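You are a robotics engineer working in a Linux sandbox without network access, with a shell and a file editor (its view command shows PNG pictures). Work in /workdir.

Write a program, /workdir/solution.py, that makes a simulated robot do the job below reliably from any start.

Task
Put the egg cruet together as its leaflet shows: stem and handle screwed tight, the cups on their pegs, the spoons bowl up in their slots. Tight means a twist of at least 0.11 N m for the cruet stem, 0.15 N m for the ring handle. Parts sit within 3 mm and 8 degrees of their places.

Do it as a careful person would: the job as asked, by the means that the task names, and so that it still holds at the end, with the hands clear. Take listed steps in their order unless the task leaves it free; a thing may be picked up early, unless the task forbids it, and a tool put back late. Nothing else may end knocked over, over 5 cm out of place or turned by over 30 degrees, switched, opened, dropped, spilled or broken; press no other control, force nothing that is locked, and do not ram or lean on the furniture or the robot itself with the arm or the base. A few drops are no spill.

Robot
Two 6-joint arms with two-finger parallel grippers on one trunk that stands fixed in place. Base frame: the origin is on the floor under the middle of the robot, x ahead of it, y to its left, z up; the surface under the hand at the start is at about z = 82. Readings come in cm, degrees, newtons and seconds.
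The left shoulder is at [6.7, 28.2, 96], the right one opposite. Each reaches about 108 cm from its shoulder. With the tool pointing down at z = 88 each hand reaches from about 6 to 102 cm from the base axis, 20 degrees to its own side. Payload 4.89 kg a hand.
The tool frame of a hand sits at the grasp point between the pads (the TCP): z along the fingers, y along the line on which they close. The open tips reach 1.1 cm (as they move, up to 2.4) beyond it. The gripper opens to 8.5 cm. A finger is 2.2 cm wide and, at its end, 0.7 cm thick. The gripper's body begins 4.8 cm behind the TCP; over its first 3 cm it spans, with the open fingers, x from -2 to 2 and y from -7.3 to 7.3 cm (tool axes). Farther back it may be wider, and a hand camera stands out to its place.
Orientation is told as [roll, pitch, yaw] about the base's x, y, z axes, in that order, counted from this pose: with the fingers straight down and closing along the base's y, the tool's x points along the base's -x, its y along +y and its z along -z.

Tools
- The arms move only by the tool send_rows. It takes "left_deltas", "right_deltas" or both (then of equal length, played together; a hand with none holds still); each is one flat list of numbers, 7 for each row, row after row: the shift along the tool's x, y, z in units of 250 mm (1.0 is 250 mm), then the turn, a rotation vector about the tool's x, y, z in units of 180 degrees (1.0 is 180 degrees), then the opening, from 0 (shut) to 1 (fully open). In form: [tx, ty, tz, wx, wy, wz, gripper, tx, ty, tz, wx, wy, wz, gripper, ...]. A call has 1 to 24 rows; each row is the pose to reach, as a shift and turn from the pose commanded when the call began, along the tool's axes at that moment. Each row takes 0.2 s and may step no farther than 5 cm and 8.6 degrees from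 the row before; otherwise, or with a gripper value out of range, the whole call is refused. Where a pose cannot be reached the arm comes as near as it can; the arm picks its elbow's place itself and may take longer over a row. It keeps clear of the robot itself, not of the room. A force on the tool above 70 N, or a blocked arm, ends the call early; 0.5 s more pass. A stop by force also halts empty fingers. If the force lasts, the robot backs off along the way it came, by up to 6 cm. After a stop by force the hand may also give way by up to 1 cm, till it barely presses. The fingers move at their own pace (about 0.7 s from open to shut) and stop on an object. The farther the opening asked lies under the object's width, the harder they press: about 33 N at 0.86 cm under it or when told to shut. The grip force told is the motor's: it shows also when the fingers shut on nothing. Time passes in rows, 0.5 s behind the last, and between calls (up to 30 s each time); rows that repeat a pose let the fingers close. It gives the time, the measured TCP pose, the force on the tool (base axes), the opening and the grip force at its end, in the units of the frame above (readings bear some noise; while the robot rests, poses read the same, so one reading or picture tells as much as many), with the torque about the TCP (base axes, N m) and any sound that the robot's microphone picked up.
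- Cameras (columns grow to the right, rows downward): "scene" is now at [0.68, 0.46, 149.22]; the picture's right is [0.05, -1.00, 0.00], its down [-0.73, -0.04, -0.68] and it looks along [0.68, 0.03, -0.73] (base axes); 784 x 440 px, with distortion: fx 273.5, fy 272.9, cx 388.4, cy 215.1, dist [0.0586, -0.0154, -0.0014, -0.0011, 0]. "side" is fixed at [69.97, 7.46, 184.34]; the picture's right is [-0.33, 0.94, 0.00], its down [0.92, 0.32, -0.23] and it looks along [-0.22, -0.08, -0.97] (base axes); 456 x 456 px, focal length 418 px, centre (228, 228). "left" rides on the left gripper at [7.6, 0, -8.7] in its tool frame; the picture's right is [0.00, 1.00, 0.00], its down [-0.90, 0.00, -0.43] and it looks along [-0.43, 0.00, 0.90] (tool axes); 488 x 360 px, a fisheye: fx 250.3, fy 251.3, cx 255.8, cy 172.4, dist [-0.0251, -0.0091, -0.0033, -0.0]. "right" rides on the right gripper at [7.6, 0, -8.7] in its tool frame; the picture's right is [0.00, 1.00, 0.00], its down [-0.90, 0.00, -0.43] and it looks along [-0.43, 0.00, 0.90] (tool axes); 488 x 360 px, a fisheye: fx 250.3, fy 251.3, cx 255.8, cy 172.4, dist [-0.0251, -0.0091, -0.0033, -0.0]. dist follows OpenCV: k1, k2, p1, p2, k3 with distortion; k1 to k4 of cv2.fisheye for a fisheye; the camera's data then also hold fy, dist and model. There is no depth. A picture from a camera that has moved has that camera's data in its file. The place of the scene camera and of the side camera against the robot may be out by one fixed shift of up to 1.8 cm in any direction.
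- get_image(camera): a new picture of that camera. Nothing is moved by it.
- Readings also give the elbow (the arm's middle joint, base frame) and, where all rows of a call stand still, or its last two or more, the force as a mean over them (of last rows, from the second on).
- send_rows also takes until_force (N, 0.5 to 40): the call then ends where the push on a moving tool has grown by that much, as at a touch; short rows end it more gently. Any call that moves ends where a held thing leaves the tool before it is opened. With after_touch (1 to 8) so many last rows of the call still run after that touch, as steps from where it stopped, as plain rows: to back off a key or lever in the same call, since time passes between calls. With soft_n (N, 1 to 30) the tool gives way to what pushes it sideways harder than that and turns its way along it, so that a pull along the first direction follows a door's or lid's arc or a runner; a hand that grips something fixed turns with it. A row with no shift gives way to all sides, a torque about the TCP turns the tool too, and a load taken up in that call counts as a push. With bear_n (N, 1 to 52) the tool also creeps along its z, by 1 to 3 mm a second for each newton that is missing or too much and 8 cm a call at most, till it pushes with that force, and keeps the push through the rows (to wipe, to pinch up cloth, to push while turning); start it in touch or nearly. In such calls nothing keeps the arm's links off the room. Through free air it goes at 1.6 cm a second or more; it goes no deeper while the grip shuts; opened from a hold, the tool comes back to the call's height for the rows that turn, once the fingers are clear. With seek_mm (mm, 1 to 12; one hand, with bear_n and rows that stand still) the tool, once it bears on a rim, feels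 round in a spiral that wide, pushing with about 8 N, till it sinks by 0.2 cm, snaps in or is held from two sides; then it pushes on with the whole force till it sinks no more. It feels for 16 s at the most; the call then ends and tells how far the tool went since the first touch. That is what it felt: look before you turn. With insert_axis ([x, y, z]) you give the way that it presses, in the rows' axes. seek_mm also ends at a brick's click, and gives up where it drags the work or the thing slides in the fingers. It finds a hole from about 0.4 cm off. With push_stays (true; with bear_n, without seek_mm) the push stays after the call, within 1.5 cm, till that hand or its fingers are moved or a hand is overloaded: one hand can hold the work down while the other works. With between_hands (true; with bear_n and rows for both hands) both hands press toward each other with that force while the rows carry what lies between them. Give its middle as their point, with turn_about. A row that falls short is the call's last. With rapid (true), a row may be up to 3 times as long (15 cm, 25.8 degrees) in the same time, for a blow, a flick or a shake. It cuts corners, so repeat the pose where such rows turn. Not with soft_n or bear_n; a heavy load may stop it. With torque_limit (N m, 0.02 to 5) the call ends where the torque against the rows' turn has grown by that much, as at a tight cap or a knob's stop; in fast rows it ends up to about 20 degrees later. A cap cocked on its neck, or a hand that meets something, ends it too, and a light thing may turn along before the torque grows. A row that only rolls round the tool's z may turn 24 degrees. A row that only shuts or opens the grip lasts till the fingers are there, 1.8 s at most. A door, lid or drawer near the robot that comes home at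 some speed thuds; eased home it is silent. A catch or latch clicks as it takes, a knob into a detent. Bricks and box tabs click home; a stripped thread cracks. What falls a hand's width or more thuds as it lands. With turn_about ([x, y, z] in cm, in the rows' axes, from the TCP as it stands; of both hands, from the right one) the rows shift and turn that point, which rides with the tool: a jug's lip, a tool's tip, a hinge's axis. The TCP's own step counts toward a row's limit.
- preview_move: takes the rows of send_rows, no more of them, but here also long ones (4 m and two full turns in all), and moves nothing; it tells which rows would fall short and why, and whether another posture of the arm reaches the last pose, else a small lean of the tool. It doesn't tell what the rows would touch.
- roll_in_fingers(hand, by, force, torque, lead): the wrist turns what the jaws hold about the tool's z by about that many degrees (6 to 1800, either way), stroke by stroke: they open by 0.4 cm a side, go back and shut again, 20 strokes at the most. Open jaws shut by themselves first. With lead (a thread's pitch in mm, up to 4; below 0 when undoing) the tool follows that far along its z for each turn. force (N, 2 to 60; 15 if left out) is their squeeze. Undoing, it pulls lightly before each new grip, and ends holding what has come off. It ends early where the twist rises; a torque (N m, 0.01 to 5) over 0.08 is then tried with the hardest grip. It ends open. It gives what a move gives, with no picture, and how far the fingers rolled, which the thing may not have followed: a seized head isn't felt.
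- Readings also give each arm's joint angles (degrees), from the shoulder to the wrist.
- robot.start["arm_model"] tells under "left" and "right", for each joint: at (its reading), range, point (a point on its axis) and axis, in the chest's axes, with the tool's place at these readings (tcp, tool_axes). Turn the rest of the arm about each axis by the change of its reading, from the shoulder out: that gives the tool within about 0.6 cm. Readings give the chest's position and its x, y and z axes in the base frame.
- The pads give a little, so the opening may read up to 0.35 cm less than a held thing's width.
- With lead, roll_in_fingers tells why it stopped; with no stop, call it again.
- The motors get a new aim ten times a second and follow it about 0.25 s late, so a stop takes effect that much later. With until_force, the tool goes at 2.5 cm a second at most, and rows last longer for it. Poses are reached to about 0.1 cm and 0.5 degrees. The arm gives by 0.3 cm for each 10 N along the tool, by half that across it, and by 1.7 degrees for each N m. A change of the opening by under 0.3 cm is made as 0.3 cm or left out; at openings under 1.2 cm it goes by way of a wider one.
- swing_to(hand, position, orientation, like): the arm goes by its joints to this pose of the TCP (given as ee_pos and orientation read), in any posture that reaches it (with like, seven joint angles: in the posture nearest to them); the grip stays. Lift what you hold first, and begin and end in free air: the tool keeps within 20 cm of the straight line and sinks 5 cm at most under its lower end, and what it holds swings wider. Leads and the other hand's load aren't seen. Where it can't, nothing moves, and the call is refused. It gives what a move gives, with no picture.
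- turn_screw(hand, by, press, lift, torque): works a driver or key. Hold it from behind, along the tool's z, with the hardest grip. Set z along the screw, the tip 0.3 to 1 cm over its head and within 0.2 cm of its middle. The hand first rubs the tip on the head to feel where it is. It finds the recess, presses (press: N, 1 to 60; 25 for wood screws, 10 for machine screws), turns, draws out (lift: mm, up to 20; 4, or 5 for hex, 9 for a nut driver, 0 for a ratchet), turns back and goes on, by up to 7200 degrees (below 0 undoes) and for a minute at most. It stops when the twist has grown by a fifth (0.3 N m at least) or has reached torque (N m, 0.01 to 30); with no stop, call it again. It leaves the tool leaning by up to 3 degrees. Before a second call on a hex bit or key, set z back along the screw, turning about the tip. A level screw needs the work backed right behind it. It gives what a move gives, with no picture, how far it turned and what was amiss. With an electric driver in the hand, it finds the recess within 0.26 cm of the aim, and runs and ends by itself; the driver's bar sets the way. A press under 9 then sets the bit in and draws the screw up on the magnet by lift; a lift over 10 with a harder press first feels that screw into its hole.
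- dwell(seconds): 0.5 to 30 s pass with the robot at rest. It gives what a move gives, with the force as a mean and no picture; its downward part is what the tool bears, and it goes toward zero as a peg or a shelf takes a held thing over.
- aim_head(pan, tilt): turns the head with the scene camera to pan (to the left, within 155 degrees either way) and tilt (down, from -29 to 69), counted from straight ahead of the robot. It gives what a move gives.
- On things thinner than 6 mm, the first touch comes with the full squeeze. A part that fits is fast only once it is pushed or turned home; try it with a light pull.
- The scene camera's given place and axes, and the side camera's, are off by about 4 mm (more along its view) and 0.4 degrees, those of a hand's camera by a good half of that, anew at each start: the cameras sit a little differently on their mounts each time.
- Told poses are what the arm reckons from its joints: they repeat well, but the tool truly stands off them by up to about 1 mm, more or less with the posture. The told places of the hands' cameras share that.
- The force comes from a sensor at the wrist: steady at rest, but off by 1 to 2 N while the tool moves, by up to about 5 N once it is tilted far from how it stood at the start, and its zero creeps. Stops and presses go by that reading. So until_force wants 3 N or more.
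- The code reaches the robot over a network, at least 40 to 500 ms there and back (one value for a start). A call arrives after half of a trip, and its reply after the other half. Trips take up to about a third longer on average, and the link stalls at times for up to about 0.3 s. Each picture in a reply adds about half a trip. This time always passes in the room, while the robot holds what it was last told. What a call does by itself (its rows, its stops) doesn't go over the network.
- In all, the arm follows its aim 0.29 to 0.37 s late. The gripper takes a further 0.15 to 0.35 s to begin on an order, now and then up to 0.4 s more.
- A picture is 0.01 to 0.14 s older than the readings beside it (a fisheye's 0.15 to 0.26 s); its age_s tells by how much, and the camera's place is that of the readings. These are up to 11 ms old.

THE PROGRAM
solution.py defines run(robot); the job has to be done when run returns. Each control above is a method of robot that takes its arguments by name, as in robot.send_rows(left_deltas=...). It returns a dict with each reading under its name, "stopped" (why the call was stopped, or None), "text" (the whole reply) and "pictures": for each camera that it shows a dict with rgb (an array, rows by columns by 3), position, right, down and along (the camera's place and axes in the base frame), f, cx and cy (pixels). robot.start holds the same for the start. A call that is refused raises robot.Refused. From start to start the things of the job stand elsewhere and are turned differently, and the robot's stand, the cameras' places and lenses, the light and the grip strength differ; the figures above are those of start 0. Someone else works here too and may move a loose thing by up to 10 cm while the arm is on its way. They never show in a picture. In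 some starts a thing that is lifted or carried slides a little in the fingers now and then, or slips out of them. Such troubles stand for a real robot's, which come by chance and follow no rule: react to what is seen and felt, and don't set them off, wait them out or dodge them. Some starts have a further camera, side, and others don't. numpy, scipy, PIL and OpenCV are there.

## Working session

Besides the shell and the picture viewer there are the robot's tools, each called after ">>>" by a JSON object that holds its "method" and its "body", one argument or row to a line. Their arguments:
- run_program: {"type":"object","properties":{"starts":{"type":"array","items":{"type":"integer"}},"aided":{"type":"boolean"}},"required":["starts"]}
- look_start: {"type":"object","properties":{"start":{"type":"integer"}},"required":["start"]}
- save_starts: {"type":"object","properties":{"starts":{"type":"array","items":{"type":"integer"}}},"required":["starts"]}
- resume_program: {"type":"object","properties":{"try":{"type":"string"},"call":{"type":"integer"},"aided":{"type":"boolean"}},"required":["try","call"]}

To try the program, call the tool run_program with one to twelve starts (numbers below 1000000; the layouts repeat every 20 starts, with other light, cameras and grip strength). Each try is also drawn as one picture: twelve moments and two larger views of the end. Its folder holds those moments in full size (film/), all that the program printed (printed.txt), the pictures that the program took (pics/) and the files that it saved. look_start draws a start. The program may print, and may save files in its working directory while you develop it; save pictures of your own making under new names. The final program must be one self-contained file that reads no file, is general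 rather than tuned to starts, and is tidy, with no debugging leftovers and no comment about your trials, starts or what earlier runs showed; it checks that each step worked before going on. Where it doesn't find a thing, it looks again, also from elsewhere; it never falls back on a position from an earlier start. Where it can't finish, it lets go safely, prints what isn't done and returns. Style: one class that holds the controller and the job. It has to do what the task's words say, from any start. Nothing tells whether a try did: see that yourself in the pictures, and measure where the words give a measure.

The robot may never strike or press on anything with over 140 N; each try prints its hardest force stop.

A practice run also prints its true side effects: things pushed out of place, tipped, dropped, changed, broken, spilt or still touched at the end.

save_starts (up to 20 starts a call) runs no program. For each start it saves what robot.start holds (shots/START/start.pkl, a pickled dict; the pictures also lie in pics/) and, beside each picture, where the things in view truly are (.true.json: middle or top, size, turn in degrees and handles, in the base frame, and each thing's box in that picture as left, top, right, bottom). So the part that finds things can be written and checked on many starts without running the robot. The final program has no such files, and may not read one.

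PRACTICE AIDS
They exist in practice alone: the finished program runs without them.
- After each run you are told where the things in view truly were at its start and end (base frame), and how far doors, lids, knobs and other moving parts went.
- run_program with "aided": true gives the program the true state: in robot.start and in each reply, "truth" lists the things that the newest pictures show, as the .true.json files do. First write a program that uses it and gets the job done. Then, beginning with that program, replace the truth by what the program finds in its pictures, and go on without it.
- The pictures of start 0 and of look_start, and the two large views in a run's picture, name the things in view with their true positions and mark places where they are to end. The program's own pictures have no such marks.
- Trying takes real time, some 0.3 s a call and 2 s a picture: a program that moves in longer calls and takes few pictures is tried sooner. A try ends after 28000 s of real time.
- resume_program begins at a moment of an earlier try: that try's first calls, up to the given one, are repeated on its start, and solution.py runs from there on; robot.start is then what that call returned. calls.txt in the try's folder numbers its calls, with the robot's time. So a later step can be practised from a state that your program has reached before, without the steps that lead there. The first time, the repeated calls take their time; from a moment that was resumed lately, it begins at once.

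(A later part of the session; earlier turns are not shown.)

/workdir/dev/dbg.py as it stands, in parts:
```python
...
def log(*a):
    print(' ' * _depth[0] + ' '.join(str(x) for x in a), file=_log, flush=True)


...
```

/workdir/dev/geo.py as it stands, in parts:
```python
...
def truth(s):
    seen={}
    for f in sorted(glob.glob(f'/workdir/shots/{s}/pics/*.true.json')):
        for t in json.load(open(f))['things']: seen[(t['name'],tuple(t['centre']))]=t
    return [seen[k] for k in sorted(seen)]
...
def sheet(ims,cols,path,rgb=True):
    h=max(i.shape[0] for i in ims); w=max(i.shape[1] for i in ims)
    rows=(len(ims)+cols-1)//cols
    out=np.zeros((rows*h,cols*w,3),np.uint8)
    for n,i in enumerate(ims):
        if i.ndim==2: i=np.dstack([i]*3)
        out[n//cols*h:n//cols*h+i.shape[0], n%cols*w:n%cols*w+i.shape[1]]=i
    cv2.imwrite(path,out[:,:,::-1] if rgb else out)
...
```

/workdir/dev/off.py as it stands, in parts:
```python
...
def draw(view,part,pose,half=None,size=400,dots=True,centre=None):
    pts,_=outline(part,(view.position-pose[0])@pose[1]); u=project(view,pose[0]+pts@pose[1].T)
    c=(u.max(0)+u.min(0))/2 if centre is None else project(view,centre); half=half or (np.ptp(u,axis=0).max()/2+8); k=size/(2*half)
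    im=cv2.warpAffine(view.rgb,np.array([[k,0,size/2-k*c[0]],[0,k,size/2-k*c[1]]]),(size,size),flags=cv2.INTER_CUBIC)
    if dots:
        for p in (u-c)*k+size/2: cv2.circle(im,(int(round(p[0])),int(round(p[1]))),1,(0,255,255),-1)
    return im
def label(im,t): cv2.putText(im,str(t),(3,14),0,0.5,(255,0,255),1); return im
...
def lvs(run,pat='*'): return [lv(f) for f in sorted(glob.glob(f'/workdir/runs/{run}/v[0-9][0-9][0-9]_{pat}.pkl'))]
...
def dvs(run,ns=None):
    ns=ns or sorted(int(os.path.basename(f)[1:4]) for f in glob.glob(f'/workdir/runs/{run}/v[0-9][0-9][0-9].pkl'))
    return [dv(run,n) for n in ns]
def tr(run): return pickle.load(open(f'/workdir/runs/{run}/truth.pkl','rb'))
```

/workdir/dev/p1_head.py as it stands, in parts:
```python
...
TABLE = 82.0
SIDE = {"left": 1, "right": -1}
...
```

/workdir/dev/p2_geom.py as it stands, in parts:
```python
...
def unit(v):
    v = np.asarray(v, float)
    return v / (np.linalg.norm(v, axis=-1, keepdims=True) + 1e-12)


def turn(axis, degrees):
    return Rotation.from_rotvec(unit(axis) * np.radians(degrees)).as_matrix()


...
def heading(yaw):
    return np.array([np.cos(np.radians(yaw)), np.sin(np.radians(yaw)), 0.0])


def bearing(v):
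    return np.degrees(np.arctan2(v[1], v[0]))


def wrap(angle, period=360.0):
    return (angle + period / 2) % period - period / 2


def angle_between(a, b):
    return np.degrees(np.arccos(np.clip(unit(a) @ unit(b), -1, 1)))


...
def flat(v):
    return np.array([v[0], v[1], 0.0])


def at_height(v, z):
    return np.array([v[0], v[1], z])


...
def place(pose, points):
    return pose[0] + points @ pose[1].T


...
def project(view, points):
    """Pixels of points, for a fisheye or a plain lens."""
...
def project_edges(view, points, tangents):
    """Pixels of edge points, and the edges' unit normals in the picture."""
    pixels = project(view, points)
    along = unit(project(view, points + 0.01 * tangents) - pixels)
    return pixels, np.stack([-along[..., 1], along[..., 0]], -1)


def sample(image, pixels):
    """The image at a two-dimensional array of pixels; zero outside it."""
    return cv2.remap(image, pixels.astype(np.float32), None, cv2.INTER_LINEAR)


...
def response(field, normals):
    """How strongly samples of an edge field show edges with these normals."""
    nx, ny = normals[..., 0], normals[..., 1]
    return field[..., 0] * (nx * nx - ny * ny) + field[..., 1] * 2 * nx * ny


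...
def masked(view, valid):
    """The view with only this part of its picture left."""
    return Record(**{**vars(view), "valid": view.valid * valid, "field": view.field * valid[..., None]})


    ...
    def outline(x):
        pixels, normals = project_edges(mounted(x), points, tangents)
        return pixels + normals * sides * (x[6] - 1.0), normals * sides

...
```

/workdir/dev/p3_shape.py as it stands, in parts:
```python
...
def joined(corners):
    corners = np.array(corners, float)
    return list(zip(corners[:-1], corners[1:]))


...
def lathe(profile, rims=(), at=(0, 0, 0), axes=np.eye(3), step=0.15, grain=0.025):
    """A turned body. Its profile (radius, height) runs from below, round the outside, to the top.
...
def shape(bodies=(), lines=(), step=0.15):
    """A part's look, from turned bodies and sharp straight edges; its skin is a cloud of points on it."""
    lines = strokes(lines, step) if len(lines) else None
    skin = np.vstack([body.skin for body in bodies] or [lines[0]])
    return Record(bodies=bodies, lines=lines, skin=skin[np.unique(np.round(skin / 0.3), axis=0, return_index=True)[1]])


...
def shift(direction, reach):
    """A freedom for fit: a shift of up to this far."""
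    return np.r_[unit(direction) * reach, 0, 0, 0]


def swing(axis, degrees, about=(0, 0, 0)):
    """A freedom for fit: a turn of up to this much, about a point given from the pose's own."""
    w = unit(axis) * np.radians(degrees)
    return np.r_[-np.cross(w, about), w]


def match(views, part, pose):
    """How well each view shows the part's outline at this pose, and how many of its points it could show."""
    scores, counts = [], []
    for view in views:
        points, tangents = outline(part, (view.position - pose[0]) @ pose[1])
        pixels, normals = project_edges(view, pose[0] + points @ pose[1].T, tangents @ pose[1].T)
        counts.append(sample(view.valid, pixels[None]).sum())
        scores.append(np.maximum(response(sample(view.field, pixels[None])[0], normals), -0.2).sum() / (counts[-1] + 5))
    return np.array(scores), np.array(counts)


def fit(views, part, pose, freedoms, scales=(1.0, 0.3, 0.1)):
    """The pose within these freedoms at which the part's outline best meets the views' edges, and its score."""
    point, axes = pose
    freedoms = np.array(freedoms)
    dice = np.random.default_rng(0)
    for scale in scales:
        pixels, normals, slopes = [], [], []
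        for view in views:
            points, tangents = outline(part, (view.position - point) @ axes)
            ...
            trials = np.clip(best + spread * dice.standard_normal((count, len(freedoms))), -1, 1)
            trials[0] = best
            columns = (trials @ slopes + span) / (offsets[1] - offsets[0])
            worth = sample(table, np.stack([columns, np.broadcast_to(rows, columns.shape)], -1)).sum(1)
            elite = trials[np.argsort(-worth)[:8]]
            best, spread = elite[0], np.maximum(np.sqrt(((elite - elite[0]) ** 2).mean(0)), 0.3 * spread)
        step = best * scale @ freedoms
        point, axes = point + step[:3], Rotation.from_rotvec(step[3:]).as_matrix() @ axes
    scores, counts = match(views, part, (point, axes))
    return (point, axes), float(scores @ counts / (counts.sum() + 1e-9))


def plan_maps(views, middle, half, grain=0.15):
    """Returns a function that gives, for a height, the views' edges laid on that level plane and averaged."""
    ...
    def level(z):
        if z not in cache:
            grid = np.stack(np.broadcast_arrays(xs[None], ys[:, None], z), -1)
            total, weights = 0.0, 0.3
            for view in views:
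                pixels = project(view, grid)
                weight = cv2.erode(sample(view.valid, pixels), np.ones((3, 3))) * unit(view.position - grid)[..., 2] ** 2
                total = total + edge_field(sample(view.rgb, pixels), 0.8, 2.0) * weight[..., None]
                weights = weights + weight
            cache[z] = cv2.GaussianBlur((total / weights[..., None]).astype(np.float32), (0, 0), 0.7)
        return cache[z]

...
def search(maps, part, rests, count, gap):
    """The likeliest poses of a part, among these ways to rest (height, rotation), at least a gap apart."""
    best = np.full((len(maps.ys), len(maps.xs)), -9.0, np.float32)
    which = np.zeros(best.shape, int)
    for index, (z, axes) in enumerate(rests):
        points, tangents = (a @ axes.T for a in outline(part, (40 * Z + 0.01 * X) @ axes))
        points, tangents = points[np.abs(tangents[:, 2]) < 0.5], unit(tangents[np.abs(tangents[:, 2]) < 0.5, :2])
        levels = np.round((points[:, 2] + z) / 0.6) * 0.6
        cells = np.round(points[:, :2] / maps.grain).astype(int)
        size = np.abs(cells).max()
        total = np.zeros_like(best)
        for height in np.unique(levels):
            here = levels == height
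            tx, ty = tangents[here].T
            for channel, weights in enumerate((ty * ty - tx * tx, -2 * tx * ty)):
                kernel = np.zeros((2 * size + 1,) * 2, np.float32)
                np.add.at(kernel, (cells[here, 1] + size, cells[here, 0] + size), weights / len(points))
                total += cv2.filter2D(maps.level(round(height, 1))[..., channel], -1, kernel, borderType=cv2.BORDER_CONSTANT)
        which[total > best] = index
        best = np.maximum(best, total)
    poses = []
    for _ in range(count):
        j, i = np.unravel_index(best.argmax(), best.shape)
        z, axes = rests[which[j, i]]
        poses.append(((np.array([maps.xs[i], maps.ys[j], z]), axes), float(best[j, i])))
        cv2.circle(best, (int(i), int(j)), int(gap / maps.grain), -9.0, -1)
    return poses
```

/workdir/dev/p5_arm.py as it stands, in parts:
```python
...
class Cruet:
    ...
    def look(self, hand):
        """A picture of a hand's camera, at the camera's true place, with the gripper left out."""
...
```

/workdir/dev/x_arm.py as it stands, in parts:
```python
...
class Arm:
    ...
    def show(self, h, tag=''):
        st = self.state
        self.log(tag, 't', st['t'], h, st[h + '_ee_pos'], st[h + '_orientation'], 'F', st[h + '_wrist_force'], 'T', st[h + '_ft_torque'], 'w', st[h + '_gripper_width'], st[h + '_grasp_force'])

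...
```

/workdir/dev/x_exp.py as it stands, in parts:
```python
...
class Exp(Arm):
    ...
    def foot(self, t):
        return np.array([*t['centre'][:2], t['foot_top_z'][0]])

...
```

View /workdir/v/a.png

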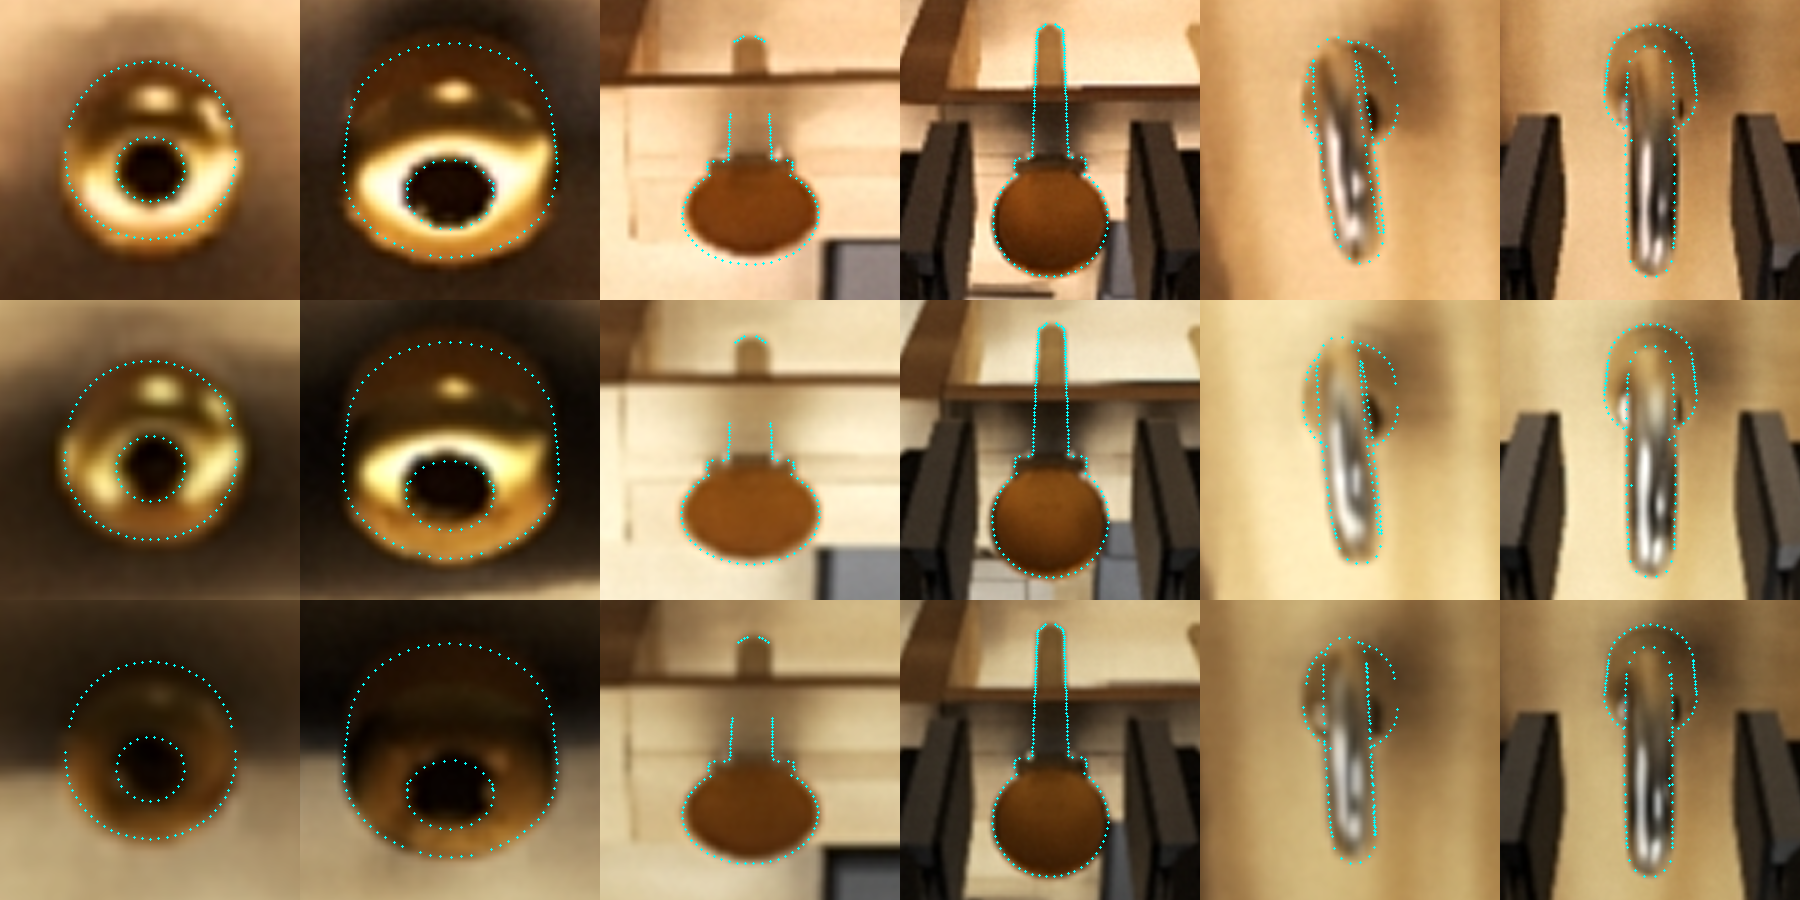

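```bash
cd /workdir/dev; cat > t13.py <<'E'
from off import *
import re
D={}
for run in ('012_start17','012_start9','012_start11'):
    for tag,z in (('collar',82.9),('spoon',83.55),('handle',82.9),('plate',82.9),('stem',82.9)):
        V=lvs(run,'*_'+tag)[:2]+lvs(run,'*_'+tag+'_at')[:1]
        line=[l for l in open(f'/workdir/runs/{run}/log.txt') if l.startswith('locate '+tag) or l.startswith(tag+' [')][0]
        nums=[float(x) for x in re.findall(r'-?\d+\.?\d*',line)]
        if tag=='spoon': p=np.array(nums[3:6]); yaw=[t for t in truth(int(run.split('start')[1])) if t['name']=='egg spoon'][0]['yaw']
        else: p=np.array(nums[:3]); yaw=nums[3]
        D.setdefault(tag,[]).append((V,(at_height(p,z),turn(Z,yaw))))
def opt(tag,make,x,steps,spin=0):
    def f(x):
        part=make(*x); return np.mean([fit(V,part,pose,[shift(X,.2),shift(Y,.2)]+([swing(Z,2)] if spin else []),(1,.3))[1] for V,pose in D[tag]])
    x=np.array(x,float); best=f(x); print(tag,'start',round(best,3))
    for k in (1,1,.5):
        for i in range(len(x)):
            for sg in (1,-1):
                while True:
                    y=x.copy(); y[i]+=sg*k*steps[i]; v=f(y)
                    if v>best+1e-3: x,best=y,v
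                    else: break
    part=make(*x); print(tag,x.round(3).tolist(),round(best,3),[fit(V,part,pose,[shift(X,.2),shift(Y,.2),shift(Z,.3)])[0][0][2].round(2) for V,pose in D[tag]])
opt('collar',lambda r,c,h,hole,top:shape([lathe([(hole,0),(r-c,0),(r,h),(r,top-h),(r-c,top),(hole,top),(hole,0)],[5],step=.1)]),[1.03,.2,.2,.4,1.4],[.03,.05,.05,.03,.04])
opt('spoon',lambda a,b,w,s0,s1,sw,c,rx,rz:shape(lines=[line for side in (1,-1) for line in joined([(side*x,0,z) for x,z in [(a,0),(w,b),(w,s0),(sw,s0),(sw,s1)]])+joined([(side*rx*np.sin(t),0,c+rz*np.cos(t)) for t in np.linspace(0,2.5,12)])]),[.1,.5,.35,6.65,7.05,.68,8.45,1,1.62],[.04,.1,.02,.06,.06,.03,.05,.02,.05])
opt('handle',lambda r,h,R,t,c:shape([lathe([(0,0),(r,0),(r,h),(.6,h+.4),(0,h+.4)],[1]),lathe([(R+t*np.cos(a),t*np.sin(a)) for a in np.radians(np.arange(0,391,30))],at=(0,0,c),axes=turn(X,90))]),[.92,1.5,1.65,.37,3.75],[.03,.1,.04,.02,.05],1)
opt('plate',lambda R,t,r,h,hole,sr,a,b:shape([lathe([(0,0),(R,0),(R,t),(r,t),(r,h),(hole,h),(hole,0)],[2,3,4,5],step=.25)],[line for i in range(6) for line in joined([turn(Z,60*i)@[sr+a*p,b*q,t] for p,q in ((1,1),(-1,1),(-1,-1),(1,-1),(1,1))])],.12),[4.8,.3,1.2,1.6,.35,3.8,.21,.45],[.03,.05,.03,.05,.02,.03,.02,.03],1)
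E
time python3 t13.py
```

```text
collar start 0.834
collar [1.03, 0.2, 0.175, 0.4, 1.4] 0.84 [np.float64(82.79), np.float64(83.02), np.float64(83.01)]
spoon start 0.925
spoon [0.14, 0.55, 0.33, 6.59, 7.05, 0.68, 8.45, 0.99, 1.52] 0.964 [np.float64(83.66), np.float64(83.56), np.float64(83.61)]
handle start 0.719
handle [0.89, 1.4, 1.57, 0.37, 3.8] 0.747 [np.float64(82.85), np.float64(82.9), np.float64(82.91)]
plate start 0.954
plate [4.77, 0.35, 1.2, 1.6, 0.32, 3.8, 0.2, 0.45] 0.974 [np.float64(82.9), np.float64(82.95), np.float64(82.93)]
real	0m14.139s
user	0m18.636s
sys	0m2.465s
```

```bash
cd /workdir/dev; cat > p4_parts.py <<'E'


# ---------------------------------------------------------------- the parts

BASE_HEIGHT, PEG_CIRCLE, SLOT_CIRCLE, RACK_PITCH, RACK_TOP = 1.4, 6.8, 3.8, 4.0, 8.2

BASE_DISC = shape([lathe([(0, -0.05), (9.0, 0), (0, 0)], [1])])
BASE_PINS = shape([lathe([(0, 0), (2.0, 0), (1.0, 1.2), (0.3, 1.2), (0.3, 2.3), (0, 2.3)], [1, 2, 4])]
                  + [lathe([(0, 0), (0.4, 0), (0.4, 1.0), (0, 1.0)], [1, 2], PEG_CIRCLE * heading(yaw))
                     for yaw in range(0, 360, 60)])
BASE = shape(BASE_DISC.bodies + BASE_PINS.bodies)


def pinch(height, bite, width, opening, spins=range(0, 360, 15)):
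    """A way to grip a part: at this height on its axis, the finger tips this far beyond, the hand at these spins."""
    return Record(height=height, bite=bite, width=width, opening=opening, spins=spins)


def kind(name, look, pinches, seat, entry, count=1, period=0, tilts=(0, 90), guard=0.12, pegged=False, twist=0.0):
    """A kind of part; its frame has the origin at its foot and z along its axis.

    Its seat lies this high over the base's top, and it slides onto it by entry. It looks the same after a turn by period
    (0: round), comes to rest at these tilts, and the finger tips stay guard above its foot. Pegged parts wait sunk into
    a holder; a twist (N m) is what it is screwed to.
    """
    return Record(name=name, look=look, pinches=pinches, seat=seat, entry=entry, count=count, period=period, tilts=tilts,
                  guard=guard, pegged=pegged, twist=twist, middle=Z * look.skin[:, 2].max() / 2)


STEM = kind("stem", shape([lathe(
    [(0, 0), (1.0, 0), (1.0, 0.7), (0.7, 1.3), (0.7, 3.0), (1.05, 3.5), (1.05, 6.2), (0.75, 6.7), (1.05, 7.25), (1.05, 7.5),
     (0.275, 7.5), (0.275, 11.5), (0, 11.5)], [9, 11])]),
    [pinch(5.4, 0.7, 2.08, 3.7)], seat=1.2, entry=1.1, pegged=True, twist=0.27)
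CUP = kind("cup", shape([lathe(
    [(0, 0), (1.55, 0), (1.55, 0.1), (0.7, 0.5), (0.7, 1.4), (1.1, 1.55), (1.6, 2.1), (1.95, 2.9), (2.06, 3.7), (2.06, 5.2),
     (1.94, 5.2), (1.94, 3.7), (1.8, 2.9), (1.4, 2.2), (0, 1.8)], [9, 10], step=0.2)]),
    [pinch(4.0, 1.8, 4.1, 5.6)], seat=0.0, entry=1.0, count=6, tilts=(0, 83, 50, 180), guard=1.15)
PLATE = kind("plate", shape(
    [lathe([(0, 0), (4.78, 0), (4.78, 0.35), (1.2, 0.35), (1.2, 1.6), (0.33, 1.6), (0.33, 0)], [2, 3, 4, 5], step=0.25)],
    [line for yaw in range(0, 360, 60) for line in joined(
        [turn(Z, yaw) @ [SLOT_CIRCLE + 0.2 * a, 0.45 * b, 0.35] for a, b in ((1, 1), (-1, 1), (-1, -1), (1, -1), (1, 1))])],
    step=0.12), [pinch(1.2, 0.7, 2.37, 3.9)], seat=8.7, entry=4.0, period=60, tilts=(0, 15), guard=0.5)
COLLAR = kind("collar", shape([lathe(
    [(0.4, 0), (0.83, 0), (1.03, 0.18), (1.03, 1.22), (0.83, 1.4), (0.4, 1.4), (0.4, 0)], [5], step=0.1)]),
    [pinch(0.8, 0.6, 2.04, 3.5)], seat=10.3, entry=2.4, guard=0.2)
HANDLE = kind("handle", shape([
    lathe([(0, 0), (0.9, 0), (0.9, 1.4), (0.6, 1.8), (0, 1.8)], [1]),
    lathe([(1.57 + 0.37 * np.cos(a), 0.37 * np.sin(a)) for a in np.radians(range(0, 391, 30))], at=(0, 0, 3.8), axes=turn(X, 90))]),
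    [pinch(4.8, 1.7, 0.74, 2.6, (0, 180)), pinch(3.8, 1.1, 3.88, 5.5, (90, 270))],
    seat=11.7, entry=1.0, period=180, tilts=(0, 95), pegged=True, twist=0.21)
SPOON = kind("spoon", shape(lines=[line for side in (1, -1) for line in joined(
    [(side * x, 0, z) for x, z in [(0.14, 0), (0.33, 0.55), (0.33, 6.6), (0.68, 6.6), (0.68, 7.05)]])
    + joined([(side * np.sin(a), 0, 8.45 + 1.54 * np.cos(a)) for a in np.linspace(0, 2.5, 12)])]),
    [pinch(8.45, 1.15, 1.97, 2.8, (90, 270))], seat=2.45, entry=6.6, count=6, period=180, tilts=(90,), pegged=True)
KINDS = (PLATE, STEM, CUP, HANDLE, COLLAR, SPOON)


def middle(kind, pose):
    return place(pose, kind.middle)


def standing(pose):
    return pose[1][2, 2] > 0.97


def resting(kind, spot, yaw, tilt):
    """The pose of a part that rests with its middle over a spot of a level surface."""
    axes = turn(Z, yaw) @ turn(X, tilt)
    return spot - flat(axes @ kind.middle) - Z * (kind.look.skin @ axes[2]).min(), axes


def refine(views, kind, pose, reach, scales=(1.0, 0.3, 0.1)):
    """Fits a part to views, within about this far of a pose. Returns the pose and its score."""
    freedoms = [shift(X, reach), shift(Y, reach), shift(Z, 0.7 * reach)]
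    about, angle = pose[1] @ kind.middle, min(20.0, np.degrees(reach / kind.middle[2]))
    if abs(pose[1][2, 2]) < 0.99:
        freedoms += [swing(Z, angle, about), swing(pose[1][:, 0], angle, about)]
    elif kind.period:
        freedoms += [swing(Z, 15 * reach)]
    return fit(views, kind.look, pose, freedoms, scales)


def without(views, clouds):
    """The views with these things, given as points on them, left out."""
    left = []
    for view in views:
        valid = np.ones_like(view.valid)
        for cloud in clouds:
            ahead = cloud[(cloud - view.position) @ view.axes[:, 2] > 1.0]
            if len(ahead):
                cv2.fillConvexPoly(valid, cv2.convexHull(np.round(project(view, ahead)).astype(np.int32)), 0)
        left.append(masked(view, cv2.erode(valid, np.ones((3, 3)))))
    return left


def candidates(views, maps, kind, tilts, count):
    """Likely poses of a part on the bench, with their scores."""
    found = []
    for tilt in tilts:
        if tilt % 180:
            yaws = np.linspace(0, 360, int(max(24, 9 * kind.middle[2])), endpoint=False)
        else:
            yaws = np.linspace(0, kind.period, 12 if kind.period else 1, endpoint=False)
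        rests = [resting(kind, Z * (TABLE + height), yaw, tilt) for height in (0.0, 1.1) for yaw in yaws]
        for pose, _ in search(maps, kind.look, [(point[2], axes) for point, axes in rests], count, 2.0):
            found.append(refine(views, kind, pose, 0.6, (1.0, 0.3)))
    return sorted(found, key=lambda candidate: -candidate[1])


def giltness(rgb):
    return np.log((rgb[..., 0] + 10.0) / (rgb[..., 2] + 10.0)).astype(np.float32)
E
sed -i 's/^for f in sorted(glob.glob(.\/workdir\/dev\/p\[1-4\]_\*.py.)): /for f in sorted(glob.glob("\/workdir\/dev\/p[1-4]_*.py")): /' off.py
cat > t14.py <<'E'
from off import *
N={'stem':'cruet stem','cup':'plated egg cup','plate':'slotted spoon plate','collar':'gilt collar','handle':'ring handle','spoon':'egg spoon'}
def bench(run):
    l=[l for l in open(f'/workdir/runs/{run}/log.txt') if '. fit' in l][-1]
    import re; x=[float(v) for v in re.findall(r'-?\d+\.?\d*',l.split('<')[1].split('>')[0])]
    return np.array([x[0],x[1],82]),turn(Z,wrap(bearing(x[6:8])-30,60))
if __name__=='__main__':
  for s in map(int,sys.argv[1:]):
    run=f'014_start{s}'; A=dvs(run); T=tr(run); B=bench(run)
    for hand,V,kinds in (('left',A[-12:-6],(PLATE,STEM,HANDLE,COLLAR)),('right',A[-6:],(CUP,))):
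        t=time.time(); mid=place(B,np.array([-1.,27*SIDE[hand],0]))
        V=without(V,[place((B[0]+1.4*Z,B[1]),BASE_DISC.skin)])
        for k in kinds:
            maps=plan_maps(V,mid,(18,20)); C=candidates(V,maps,k,k.tilts[:3] if k is CUP else k.tilts[:2] if k is HANDLE else (0,),8 if k is CUP else 3); out=[]; n=0
            for pose,sc in C:
                s2,cnt=match(V,k.look,pose); sc2=s2@cnt/(cnt.sum()+1e-9); full=sum(len(outline(k.look,(v.position-pose[0])@pose[1])[0]) for v in V)
                tt=min((t_ for t_ in T if t_['name']==N[k.name]),key=lambda t_:np.linalg.norm(middle(k,pose)-t_['centre'])); d=np.linalg.norm(middle(k,pose)-tt['centre'])
                if cnt.sum()/full<0.3: continue
                tilt=angle_between(pose[1][:,2],Z)
                out.append('%.2f%s'%(sc2,'[%.2f%s]'%(d,' t%d/%d'%(tilt,tt['tilt']) if tilt or tt['tilt'] else '') if d<1 else ''))
                if n<k.count: n+=1; V=without(V,[place(pose,k.look.skin)])
            print(s,k.name,' '.join(out[:k.count+3]))
        print('   time',round(time.time()-t,1))
E
(python3 t14.py 40 41 42 43 44 45 > /tmp/a.txt & python3 t14.py 46 47 48 49 50 51 > /tmp/b.txt; wait); cat /tmp/a.txt /tmp/b.txt | grep -v time | sort -k2,2 -s; grep time /tmp/a.txt | head -2
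```

```text
40 collar 0.50 0.39 0.19
41 collar 0.61[0.17 t0/0] 0.47 0.25
42 collar 0.72[0.39 t0/0] 0.48 0.30
43 collar 0.73[0.36 t0/0] 0.45 0.25
44 collar 0.58[0.36 t0/0] 0.42 0.29
45 collar 0.46 0.44 0.35
46 collar 0.65[0.38 t0/0] 0.44 0.40
47 collar 0.65[0.40 t0/0] 0.51 0.47
48 collar 0.64[0.38 t0/0] 0.41 0.20
49 collar 0.61[0.37 t0/0] 0.45 0.33
50 collar 0.52 0.52 0.34
51 collar 0.63[0.38 t0/0] 0.52 0.51
40 cup 0.81[0.36 t0/0] 0.80[0.28 t0/0] 0.78[0.17 t0/0] 0.77[0.33 t0/0] 0.76[0.17 t0/0] 0.70[0.23 t0/0] 0.70 0.60 0.45
41 cup 0.84[0.26 t0/0] 0.80[0.17 t0/0] 0.78[0.25 t0/0] 0.76[0.14 t0/0] 0.71 0.64[0.10 t83/83] 0.61 0.60 0.60
42 cup 0.81[0.13 t0/0] 0.80[0.28 t0/0] 0.79[0.22 t0/0] 0.76[0.19 t0/0] 0.74[0.17 t0/0] 0.68 0.52 0.53[0.11 t81/82] 0.52
43 cup 0.92[0.13 t0/0] 0.83[0.20 t0/0] 0.81[0.21 t0/0] 0.78[0.32 t0/0] 0.68[0.08 t81/82] 0.71[0.83 t95/0] 0.64 0.48 0.53
44 cup 0.85[0.31 t0/0] 0.81[0.32 t0/0] 0.80[0.18 t0/0] 0.79[0.10 t0/0] 0.77[0.23 t0/0] 0.76[0.08 t0/0] 0.56 0.71 0.53
45 cup 0.84[0.23 t0/0] 0.81[0.23 t0/0] 0.79[0.26 t0/0] 0.76[0.26 t0/0] 0.75[0.28 t0/0] 0.74[0.04 t0/0] 0.52 0.66 0.49
46 cup 0.84[0.07 t0/0] 0.81[0.22 t0/0] 0.78[0.30 t0/0] 0.78[0.08 t0/0] 0.73[0.32 t0/0] 0.61 0.53 0.64 0.47
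47 cup 0.88[0.14 t0/0] 0.84[0.13 t0/0] 0.82[0.19 t0/0] 0.81[0.10 t0/0] 0.80[0.08 t0/0] 0.58 0.61 0.55 0.64
48 cup 0.94[0.07 t0/0] 0.91[0.04 t0/0] 0.89[0.15 t0/0] 0.80[0.09 t0/0] 0.76[0.07 t0/0] 0.68 0.74 0.78 0.45
49 cup 0.86[0.31 t0/0] 0.84[0.28 t0/0] 0.84[0.15 t0/0] 0.82[0.16 t0/0] 0.75[0.08 t0/0] 0.61 0.61[0.19 t86/83] 0.57 0.27
50 cup 0.93[0.07 t0/0] 0.88[0.22 t0/0] 0.86[0.28 t0/0] 0.88[0.18 t0/0] 0.83[0.14 t0/0] 0.61[0.07 t82/83] 0.80 0.69 0.72
51 cup 0.84[0.20 t0/0] 0.82[0.16 t0/0] 0.79[0.11 t0/0] 0.72[0.10 t0/0] 0.63 0.68[0.10 t82/83] 0.49 0.54 0.51
40 handle 0.73[0.10 t96/98] 0.53 0.53 0.51
41 handle 0.60[0.36 t98/98] 0.54 0.54 0.52
42 handle 0.55 0.52 0.46 0.34
43 handle 0.61[0.33 t95/98] 0.55 0.54 0.53
44 handle 0.67[0.19 t98/98] 0.55 0.52 0.40
45 handle 0.58 0.54 0.50[0.70 t95/90] 0.48[0.60 t89/90]
46 handle 0.70[0.19 t95/98] 0.62 0.60 0.56
47 handle 0.66[0.27 t98/98] 0.61 0.59 0.49
48 handle 0.57[0.24 t88/89] 0.54 0.53 0.52
49 handle 0.71[0.12 t0/0] 0.53 0.52 0.31
50 handle 0.57 0.44 0.49 0.35
51 handle 0.57 0.49 0.54 0.32
40 plate 0.88[0.18 t0/0] 0.24 0.27
41 plate 0.78[0.07 t0/0] 0.26
42 plate 0.81[0.12 t0/0] 0.21 0.22
43 plate 0.72[0.17 t0/0] 0.26 0.38
44 plate 0.76[0.10 t0/0] 0.20
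45 plate 0.86[0.20 t0/0] 0.25 0.21
46 plate 0.76[0.10 t0/0] 0.23
47 plate 0.84[0.10 t0/0] 0.26 0.29
48 plate 0.88[0.07 t0/0] 0.26 0.27
49 plate 0.85[0.13 t0/0] 0.24
50 plate 0.77[0.09 t0/0]
51 plate 0.80[0.19 t0/0] 0.18 0.27
40 stem 0.86[0.09 t0/0] 0.25 0.19
41 stem 0.80[0.11 t0/0] 0.22 0.21
42 stem 0.82[0.07 t0/0] 0.25 0.22
43 stem 0.80[0.11 t0/0] 0.32 0.31
44 stem 0.74[0.07 t0/0] 0.31 0.27
45 stem 0.87[0.06 t0/0] 0.28 0.18
46 stem 0.86[0.14 t0/0] 0.31 0.21
47 stem 0.85[0.12 t0/0] 0.25 0.24
48 stem 0.86[0.14 t0/0] 0.31 0.18
49 stem 0.84[0.13 t0/0] 0.33 0.30
50 stem 0.81[0.12 t0/0] 0.36 0.22
51 stem 0.80[0.12 t0/0] 0.26 0.21
   time 6.4
   time 7.3
```

```bash
cd /workdir/dev; cat > t15.py <<'E'
from t14 import *
ims=[]
for s,hand,k in ((48,'right',CUP),(50,'right',CUP),(41,'right',CUP),(42,'left',HANDLE),(50,'left',HANDLE)):
    run=f'014_start{s}'; A=dvs(run); T=tr(run); B=bench(run); V0=A[-6:] if hand=='right' else A[-12:-6]
    mid=place(B,np.array([-1.,27*SIDE[hand],0])); V=without(V0,[place((B[0]+1.4*Z,B[1]),BASE_DISC.skin)])
    V=without(V,[place((np.array([*t['centre'][:2],t['foot_top_z'][0]]),np.eye(3)),kk.look.skin) for t in T for kk in (CUP,STEM,PLATE) if t['name']==N[kk.name] and t['tilt']==0])
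    maps=plan_maps(V,mid,(18,20)); C=candidates(V,maps,k,k.tilts[:3] if k is CUP else k.tilts[:2],6)
    for pose,sc in C[:4]:
        sco,cnt=match(V,k.look,pose); print(s,k.name,middle(k,pose),round(angle_between(pose[1][:,2],Z)),round(sc,2),sco,cnt)
        for i in np.argsort(-cnt)[:2]: ims.append(label(draw(V0[i],k.look,pose,size=200),'%d %.2f'%(s,sc)))
    print([ (t['centre'],t['tilt']) for t in T if t['name']==N[k.name] and (t['tilt'] or k is HANDLE)])
sheet(ims,8,'/workdir/v/a.png')
E
python3 t15.py
```

```text
48 cup [ 68.59 -28.96  85.01] 55 0.7 [0.82 0.25 0.62 0.89 0.   0.83] [137.93 111.61 125.73 155.91   0.   123.59]
48 cup [ 54.75 -29.78  84.64] 81 0.67 [0.72 0.23 0.83 0.91 0.25 0.93] [155.   126.   179.   179.   121.05  91.06]
48 cup [ 54.61 -27.75  84.97] 81 0.63 [0.72 0.17 0.84 0.88 0.18 0.8 ] [159.   114.   177.   177.   111.    34.47]
48 cup [ 75.6  -20.59  86.12] 37 0.45 [0.49 0.4  0.3  0.59 0.9  0.  ] [203.66 216.09 213.   233.     4.65   0.  ]
[([63.7, -47.6, 83.9], 83)]
50 cup [ 68.02 -39.08  85.  ] 54 0.7 [ 0.88  0.42  0.71  0.84 -0.    0.59] [124.42 100.2  135.64 135.7    0.06 113.12]
50 cup [ 51.94 -44.27  83.93] 83 0.61 [0.58 0.77 0.58 0.56 0.69 0.41] [161. 206. 188. 180. 195. 145.]
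50 cup [ 54.18 -43.88  84.6 ] 80 0.59 [0.76 0.18 0.76 0.63 0.19 0.77] [178. 126. 177. 163. 124. 174.]
50 cup [ 63.86 -46.97  84.37] 63 0.54 [0.72 0.24 0.71 0.77 0.14 0.56] [160.29 122.78 103.97 152.99 116.91 105.54]
[([52.0, -44.3, 83.9], 83)]
41 cup [ 58.55 -38.58  83.98] 80 0.71 [0.86 0.26 0.85 0.81 0.26 1.15] [177.   124.   173.   169.   120.    89.96]
41 cup [ 56.23 -42.23  83.87] 84 0.62 [0.65 0.57 0.58 0.52 0.73 0.67] [178.   203.   178.   180.   197.   155.15]
41 cup [ 58.33 -46.92  84.04] 80 0.61 [0.76 0.21 0.7  0.73 0.26 0.76] [178. 119. 172. 174. 123. 177.]
41 cup [ 58.26 -51.01  83.86] 80 0.6 [0.74 0.21 0.77 0.65 0.28 0.76] [179. 124. 160. 160. 127. 177.]
[([56.3, -42.3, 83.9], 83), ([57.2, -49.3, 83.9], 83)]
42 handle [54.89  6.21 86.26] 0 0.55 [0.5  0.64 0.46 0.54 0.7  0.31] [124.   112.   117.   112.   139.    52.39]
42 handle [55.16  4.08 86.27] 0 0.53 [0.44 0.61 0.48 0.58 0.59 0.24] [130.   115.   113.   104.28 141.    17.77]
42 handle [54.57  8.6  85.42] 0 0.52 [0.41 0.67 0.46 0.53 0.59 0.47] [113.   114.   139.   113.   140.   124.76]
42 handle [51.86 21.33 84.68] 0 0.48 [0.4  0.77 0.44 0.48 0.46 0.27] [ 94.88 138.   145.   124.   118.   112.  ]
[([58.4, 13.0, 85.8], 0)]
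50 handle [49.19 13.9  84.76] 0 0.58 [0.5  0.73 0.54 0.48 0.73 0.46] [109. 141. 140. 114. 116. 114.]
50 handle [48.68  6.85 86.52] 0 0.57 [0.5  0.75 0.45 0.59 0.72 0.43] [109. 116. 132. 110. 116. 137.]
50 handle [48.83  9.14 86.51] 0 0.55 [0.44 0.72 0.46 0.59 0.75 0.38] [110. 118. 138. 109. 116. 137.]
50 handle [48.63  5.34 84.32] 0 0.54 [0.42 0.75 0.42 0.5  0.68 0.48] [108.   115.   128.   108.   118.   140.89]
[([53.1, 8.1, 85.8], 0)]
```

View /workdir/v/a.png

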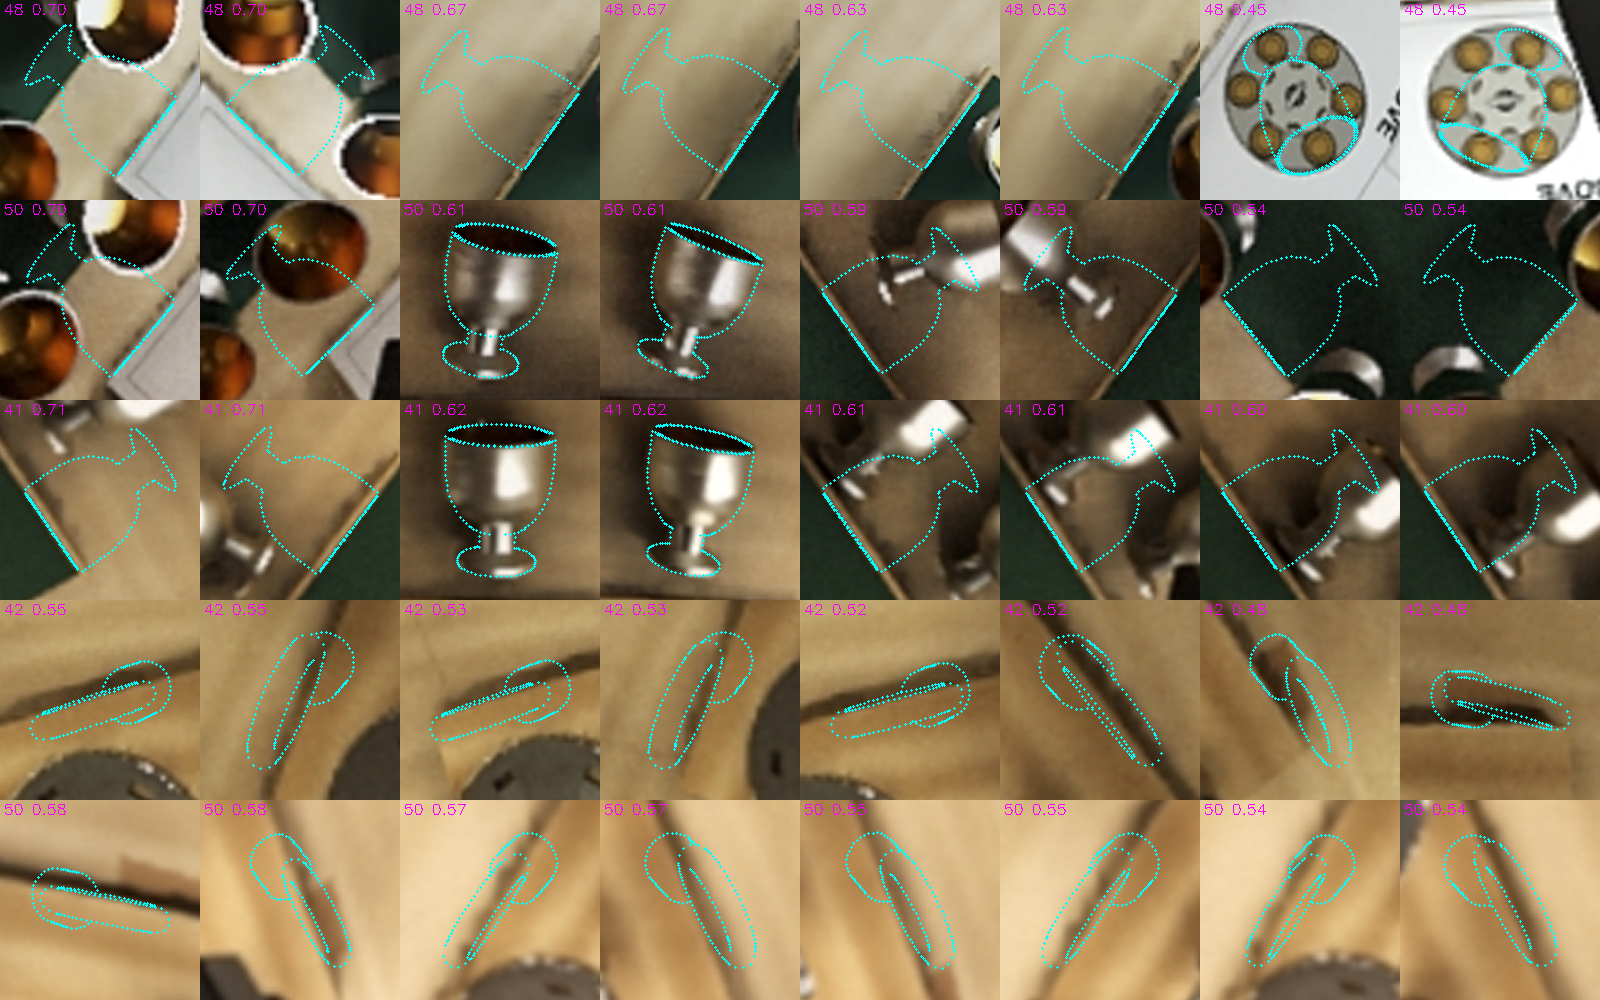

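```bash
cd /workdir/dev; python3 - <<'E'
s=open('p3_shape.py').read()
a=s.index('def match('); b=s.index('def fit(')
s=s[:a]+'''def match(views, part, pose):
    """How well each view shows the part's outline at this pose, and the share of the outline that it could show.

    The outline is judged by its weaker directions, so that a straight edge of something else counts for little.
    """
    scores, shares = [], []
    for view in views:
        points, tangents = outline(part, (view.position - pose[0]) @ pose[1])
        pixels, normals = project_edges(view, place(pose, points), tangents @ pose[1].T)
        seen = sample(view.valid, pixels[None])[0]
        strength = np.clip(response(sample(view.field, pixels[None])[0], normals), -0.2, 1.2)
        direction = (np.arctan2(normals[:, 1], normals[:, 0]) % np.pi * 4 / np.pi).astype(int) % 4
        means = np.bincount(direction, strength, 4) / (np.bincount(direction, seen, 4) + 2)
        scores.append(np.sort(means)[:3].mean())
        shares.append(seen.mean())
    return np.array(scores), np.array(shares)


'''+s[b:]
s=s.replace('''    scores, counts = match(views, part, (point, axes))
    return (point, axes), float(scores @ counts / (counts.sum() + 1e-9))
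''','''    return (point, axes), verdict(views, part, (point, axes))
''')
s=s.replace('''def fit(''','''def verdict(views, part, pose):
    scores, shares = match(views, part, pose)
    return float(scores @ shares / max(shares.sum(), 0.4 * len(views)))


def fit(''')
a=s.index('        total = np.zeros_like(best)'); b=s.index('        which[total > best]')
s=s[:a]+'''        lengthwise = np.abs(tangents @ unit(axes[:2, 0])) > 0.7
        totals = np.zeros((2, *best.shape), np.float32)
        for total, group in zip(totals, (lengthwise, ~lengthwise)):
            for height in np.unique(levels[group]):
                here = group & (levels == height)
                tx, ty = tangents[here].T
                for channel, weights in enumerate((ty * ty - tx * tx, -2 * tx * ty)):
                    kernel = np.zeros((2 * size + 1,) * 2, np.float32)
                    np.add.at(kernel, (cells[here, 1] + size, cells[here, 0] + size), weights / (group.sum() + 3))
                    total += cv2.filter2D(maps.level(round(height, 1))[channel], -1, kernel, borderType=cv2.BORDER_CONSTANT)
        total = 0.8 * totals.min(0) + 0.2 * totals.max(0)
'''+s[b:]
s=s.replace("cache[z] = cv2.GaussianBlur((total / weights[..., None]).astype(np.float32), (0, 0), 0.7)","cache[z] = cv2.split(cv2.GaussianBlur((total / weights[..., None]).astype(np.float32), (0, 0), 0.7))")
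open('p3_shape.py','w').write(s)
s=open('p4_parts.py').read()
s=s.replace("shift(Z, 0.7 * reach)]","shift(Z, min(reach, 0.15))]").replace("for height in (0.0, 1.1)","for height in (0.0, 0.95)")
open('p4_parts.py','w').write(s)
s=open('t14.py').read()
s=s.replace("s2,cnt=match(V,k.look,pose); sc2=s2@cnt/(cnt.sum()+1e-9); full=sum(len(outline(k.look,(v.position-pose[0])@pose[1])[0]) for v in V)","sc2=verdict(V,k.look,pose)").replace("if cnt.sum()/full<0.3: continue","if sc2<0.2: continue").replace("if tilt or tt['tilt']","if tilt>1 or tt['tilt']")
open('t14.py','w').write(s)
E
cat > go14.sh <<'E'
(python3 t14.py 40 41 42 43 44 45 > /tmp/a.txt & python3 t14.py 46 47 48 49 50 51 > /tmp/b.txt; wait); cat /tmp/a.txt /tmp/b.txt | grep -v time | sort -k2,2 -s | grep -E "$1"; grep time /tmp/a.txt | head -2
E
bash go14.sh 'cup|collar|handle|stem'
```

```text
40 collar 0.42 0.40 0.27
41 collar 0.52[0.18] 0.39 0.22
42 collar 0.64[0.18] 0.36
43 collar 0.66[0.14] 0.35
44 collar 0.39[0.73] 0.26
45 collar 0.36 0.31
46 collar 0.47[0.71] 0.36 0.33
47 collar 0.56[0.23] 0.39 0.38
48 collar 0.43[0.71] 0.21
49 collar 0.59[0.14] 0.35
50 collar 0.42 0.41 0.23
51 collar 0.43 0.43 0.43
40 cup 0.71[0.27] 0.68[0.18] 0.67[0.15] 0.67[0.28] 0.65[0.26] 0.61[0.23] 0.32 0.29 0.24
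41 cup 0.70[0.24] 0.69[0.17] 0.66[0.22] 0.64[0.14] 0.38 0.31[0.14 t83/83] 0.27 0.24 0.25
42 cup 0.69[0.23] 0.68[0.13] 0.67[0.31] 0.66[0.16] 0.66[0.16] 0.35 0.33[0.14 t81/82] 0.22 0.23
43 cup 0.78[0.12] 0.76[0.16] 0.72[0.19] 0.67[0.27] 0.28 0.27 0.22 0.24 0.20
44 cup 0.72[0.24] 0.70[0.10] 0.70[0.18] 0.68[0.22] 0.68[0.25] 0.66[0.14] 0.26 0.25
45 cup 0.70[0.22] 0.70[0.21] 0.67[0.26] 0.67[0.22] 0.64[0.30] 0.64[0.04] 0.31 0.28 0.26
46 cup 0.74[0.11] 0.68[0.11] 0.68[0.21] 0.65[0.25] 0.64[0.21] 0.35 0.29[0.19 t82/83] 0.23 0.22
47 cup 0.73[0.15] 0.72[0.11] 0.72[0.16] 0.71[0.09] 0.69[0.07] 0.27 0.26 0.23 0.22
48 cup 0.75[0.16] 0.76[0.08] 0.75[0.05] 0.71[0.17] 0.66[0.08] 0.31 0.27 0.21 0.24
49 cup 0.73[0.26] 0.72[0.15] 0.72[0.25] 0.71[0.20] 0.66[0.05] 0.37 0.27 0.25 0.24
50 cup 0.78[0.07] 0.75[0.22] 0.73[0.27] 0.72[0.12] 0.74[0.17] 0.37 0.37[0.09 t82/83] 0.28 0.23
51 cup 0.72[0.17] 0.70[0.16] 0.68[0.11] 0.62[0.11] 0.36 0.22 0.33[0.95 t83/83] 0.28 0.24
40 handle 0.63[0.11 t95/98]
41 handle 0.52[0.38 t99/98] 0.21
42 handle 0.54[0.12] 0.26 0.22 0.22
43 handle 0.53[0.32 t94/98]
44 handle 0.57[0.32 t97/98]
45 handle 0.41[0.52 t93/90]
46 handle 0.58[0.19 t95/98] 0.24
47 handle 0.53[0.41 t97/98]
48 handle 0.43 0.28
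49 handle 0.63[0.15] 0.27 0.24 0.22
50 handle 0.60[0.07] 0.34 0.31 0.23
51 handle 0.55[0.18] 0.34 0.25 0.22
40 stem 0.64[0.09] 0.22
41 stem 0.63[0.09] 0.25
42 stem 0.66[0.07] 0.25
43 stem 0.63[0.11] 0.23
44 stem 0.61[0.06]
45 stem 0.66[0.05] 0.22
46 stem 0.64[0.12] 0.26
47 stem 0.67[0.12] 0.21
48 stem 0.66[0.15] 0.27
49 stem 0.65[0.12] 0.25
50 stem 0.65[0.11] 0.30 0.24
51 stem 0.61[0.10] 0.22
   time 7.0
   time 6.9
```

```bash
cd /workdir/dev; cat > t16.py <<'E'
from t14 import *
ims=[]; L=[]; U=[]
for s in range(40,52):
    run=f'014_start{s}'; A=dvs(run); T=tr(run); V=A[-6:]
    for t in T:
        if t['name']!='plated egg cup': continue
        c=np.array(t['centre'])
        if t['tilt']>5:
            best=None
            for yaw in range(0,360,15):
                ax=turn(Z,yaw)@turn(X,t['tilt']); p=(c-ax@CUP.middle,ax)
                r=fit(V,CUP.look,p,[shift(X,.15),shift(Y,.15),swing(Z,8,ax@CUP.middle)],(1,.3))
                if best is None or r[1]>best[1]: best=r
            print(s,t['yaw'],t['tilt'],round(bearing(best[0][1][:,2])),round(best[1],2),*match(V,CUP.look,best[0])); L.append((s,best[0]))
            sh=match(V,CUP.look,best[0])[1]
            for i in [i for i in (0,1,2,4,3,5) if sh[i]>.8][:2]: ims.append(label(draw(V[i],CUP.look,best[0],size=200),s))
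        else:
            p=(c-CUP.middle,np.eye(3)); r=fit(V,CUP.look,p,[shift(X,.3),shift(Y,.3),shift(Z,.4)],(1,.3)); U.append(r[0][0]-p[0])
print(np.mean(U,0),np.std(U,0)); pickle.dump(L,open('lying.pkl','wb'))
sheet(ims,8,'/workdir/v/a.png')
E
python3 t16.py
```

```text
41 -96.0 83 179 0.32 [0.29 0.39 0.26 0.14 0.5  0.32] [1.   1.   1.   1.   1.   0.88]
41 93.0 83 -171 0.3 [0.34 0.22 0.09 0.17 0.51 0.47] [1. 1. 1. 1. 1. 1.]
42 -56.0 82 -170 0.33 [0.27 0.31 0.19 0.23 0.36 0.55] [1.   1.   0.44 1.   1.   1.  ]
43 -71.0 82 -4 0.33 [0.29 0.32 0.24 0.42 0.13 0.38] [1.   1.   0.89 1.   0.14 1.  ]
43 -76.0 82 171 0.39 [0.42 0.47 0.23 0.49 0.43 0.12] [1.   1.   1.   1.   1.   0.28]
46 105.0 83 -167 0.29 [0.31 0.25 0.02 0.17 0.42 0.39] [1.   1.   0.34 1.   1.   1.  ]
47 120.0 82 -174 0.27 [0.23 0.28 0.22 0.17 0.32 0.38] [1.   1.   0.87 1.   1.   1.  ]
48 -178.0 83 -85 0.25 [0.33 0.27 0.27 0.15 0.17 0.34] [1. 1. 1. 1. 1. 1.]
49 96.0 83 -179 0.28 [0.2  0.32 0.16 0.23 0.5  0.25] [1. 1. 1. 1. 1. 1.]
50 81.0 83 166 0.35 [0.27 0.49 0.37 0.42 0.33 0.26] [1. 1. 1. 1. 1. 1.]
51 -31.0 48 1 0.35 [0.32 0.44 0.37 0.39 0.   0.17] [1.   1.   0.62 1.   0.   0.69]
51 -89.0 83 175 0.35 [0.32 0.55 0.17 0.39 0.38 0.01] [1.   1.   1.   1.   1.   0.11]
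[ 0.    0.01 -0.05] [0.08 0.07 0.16]
```

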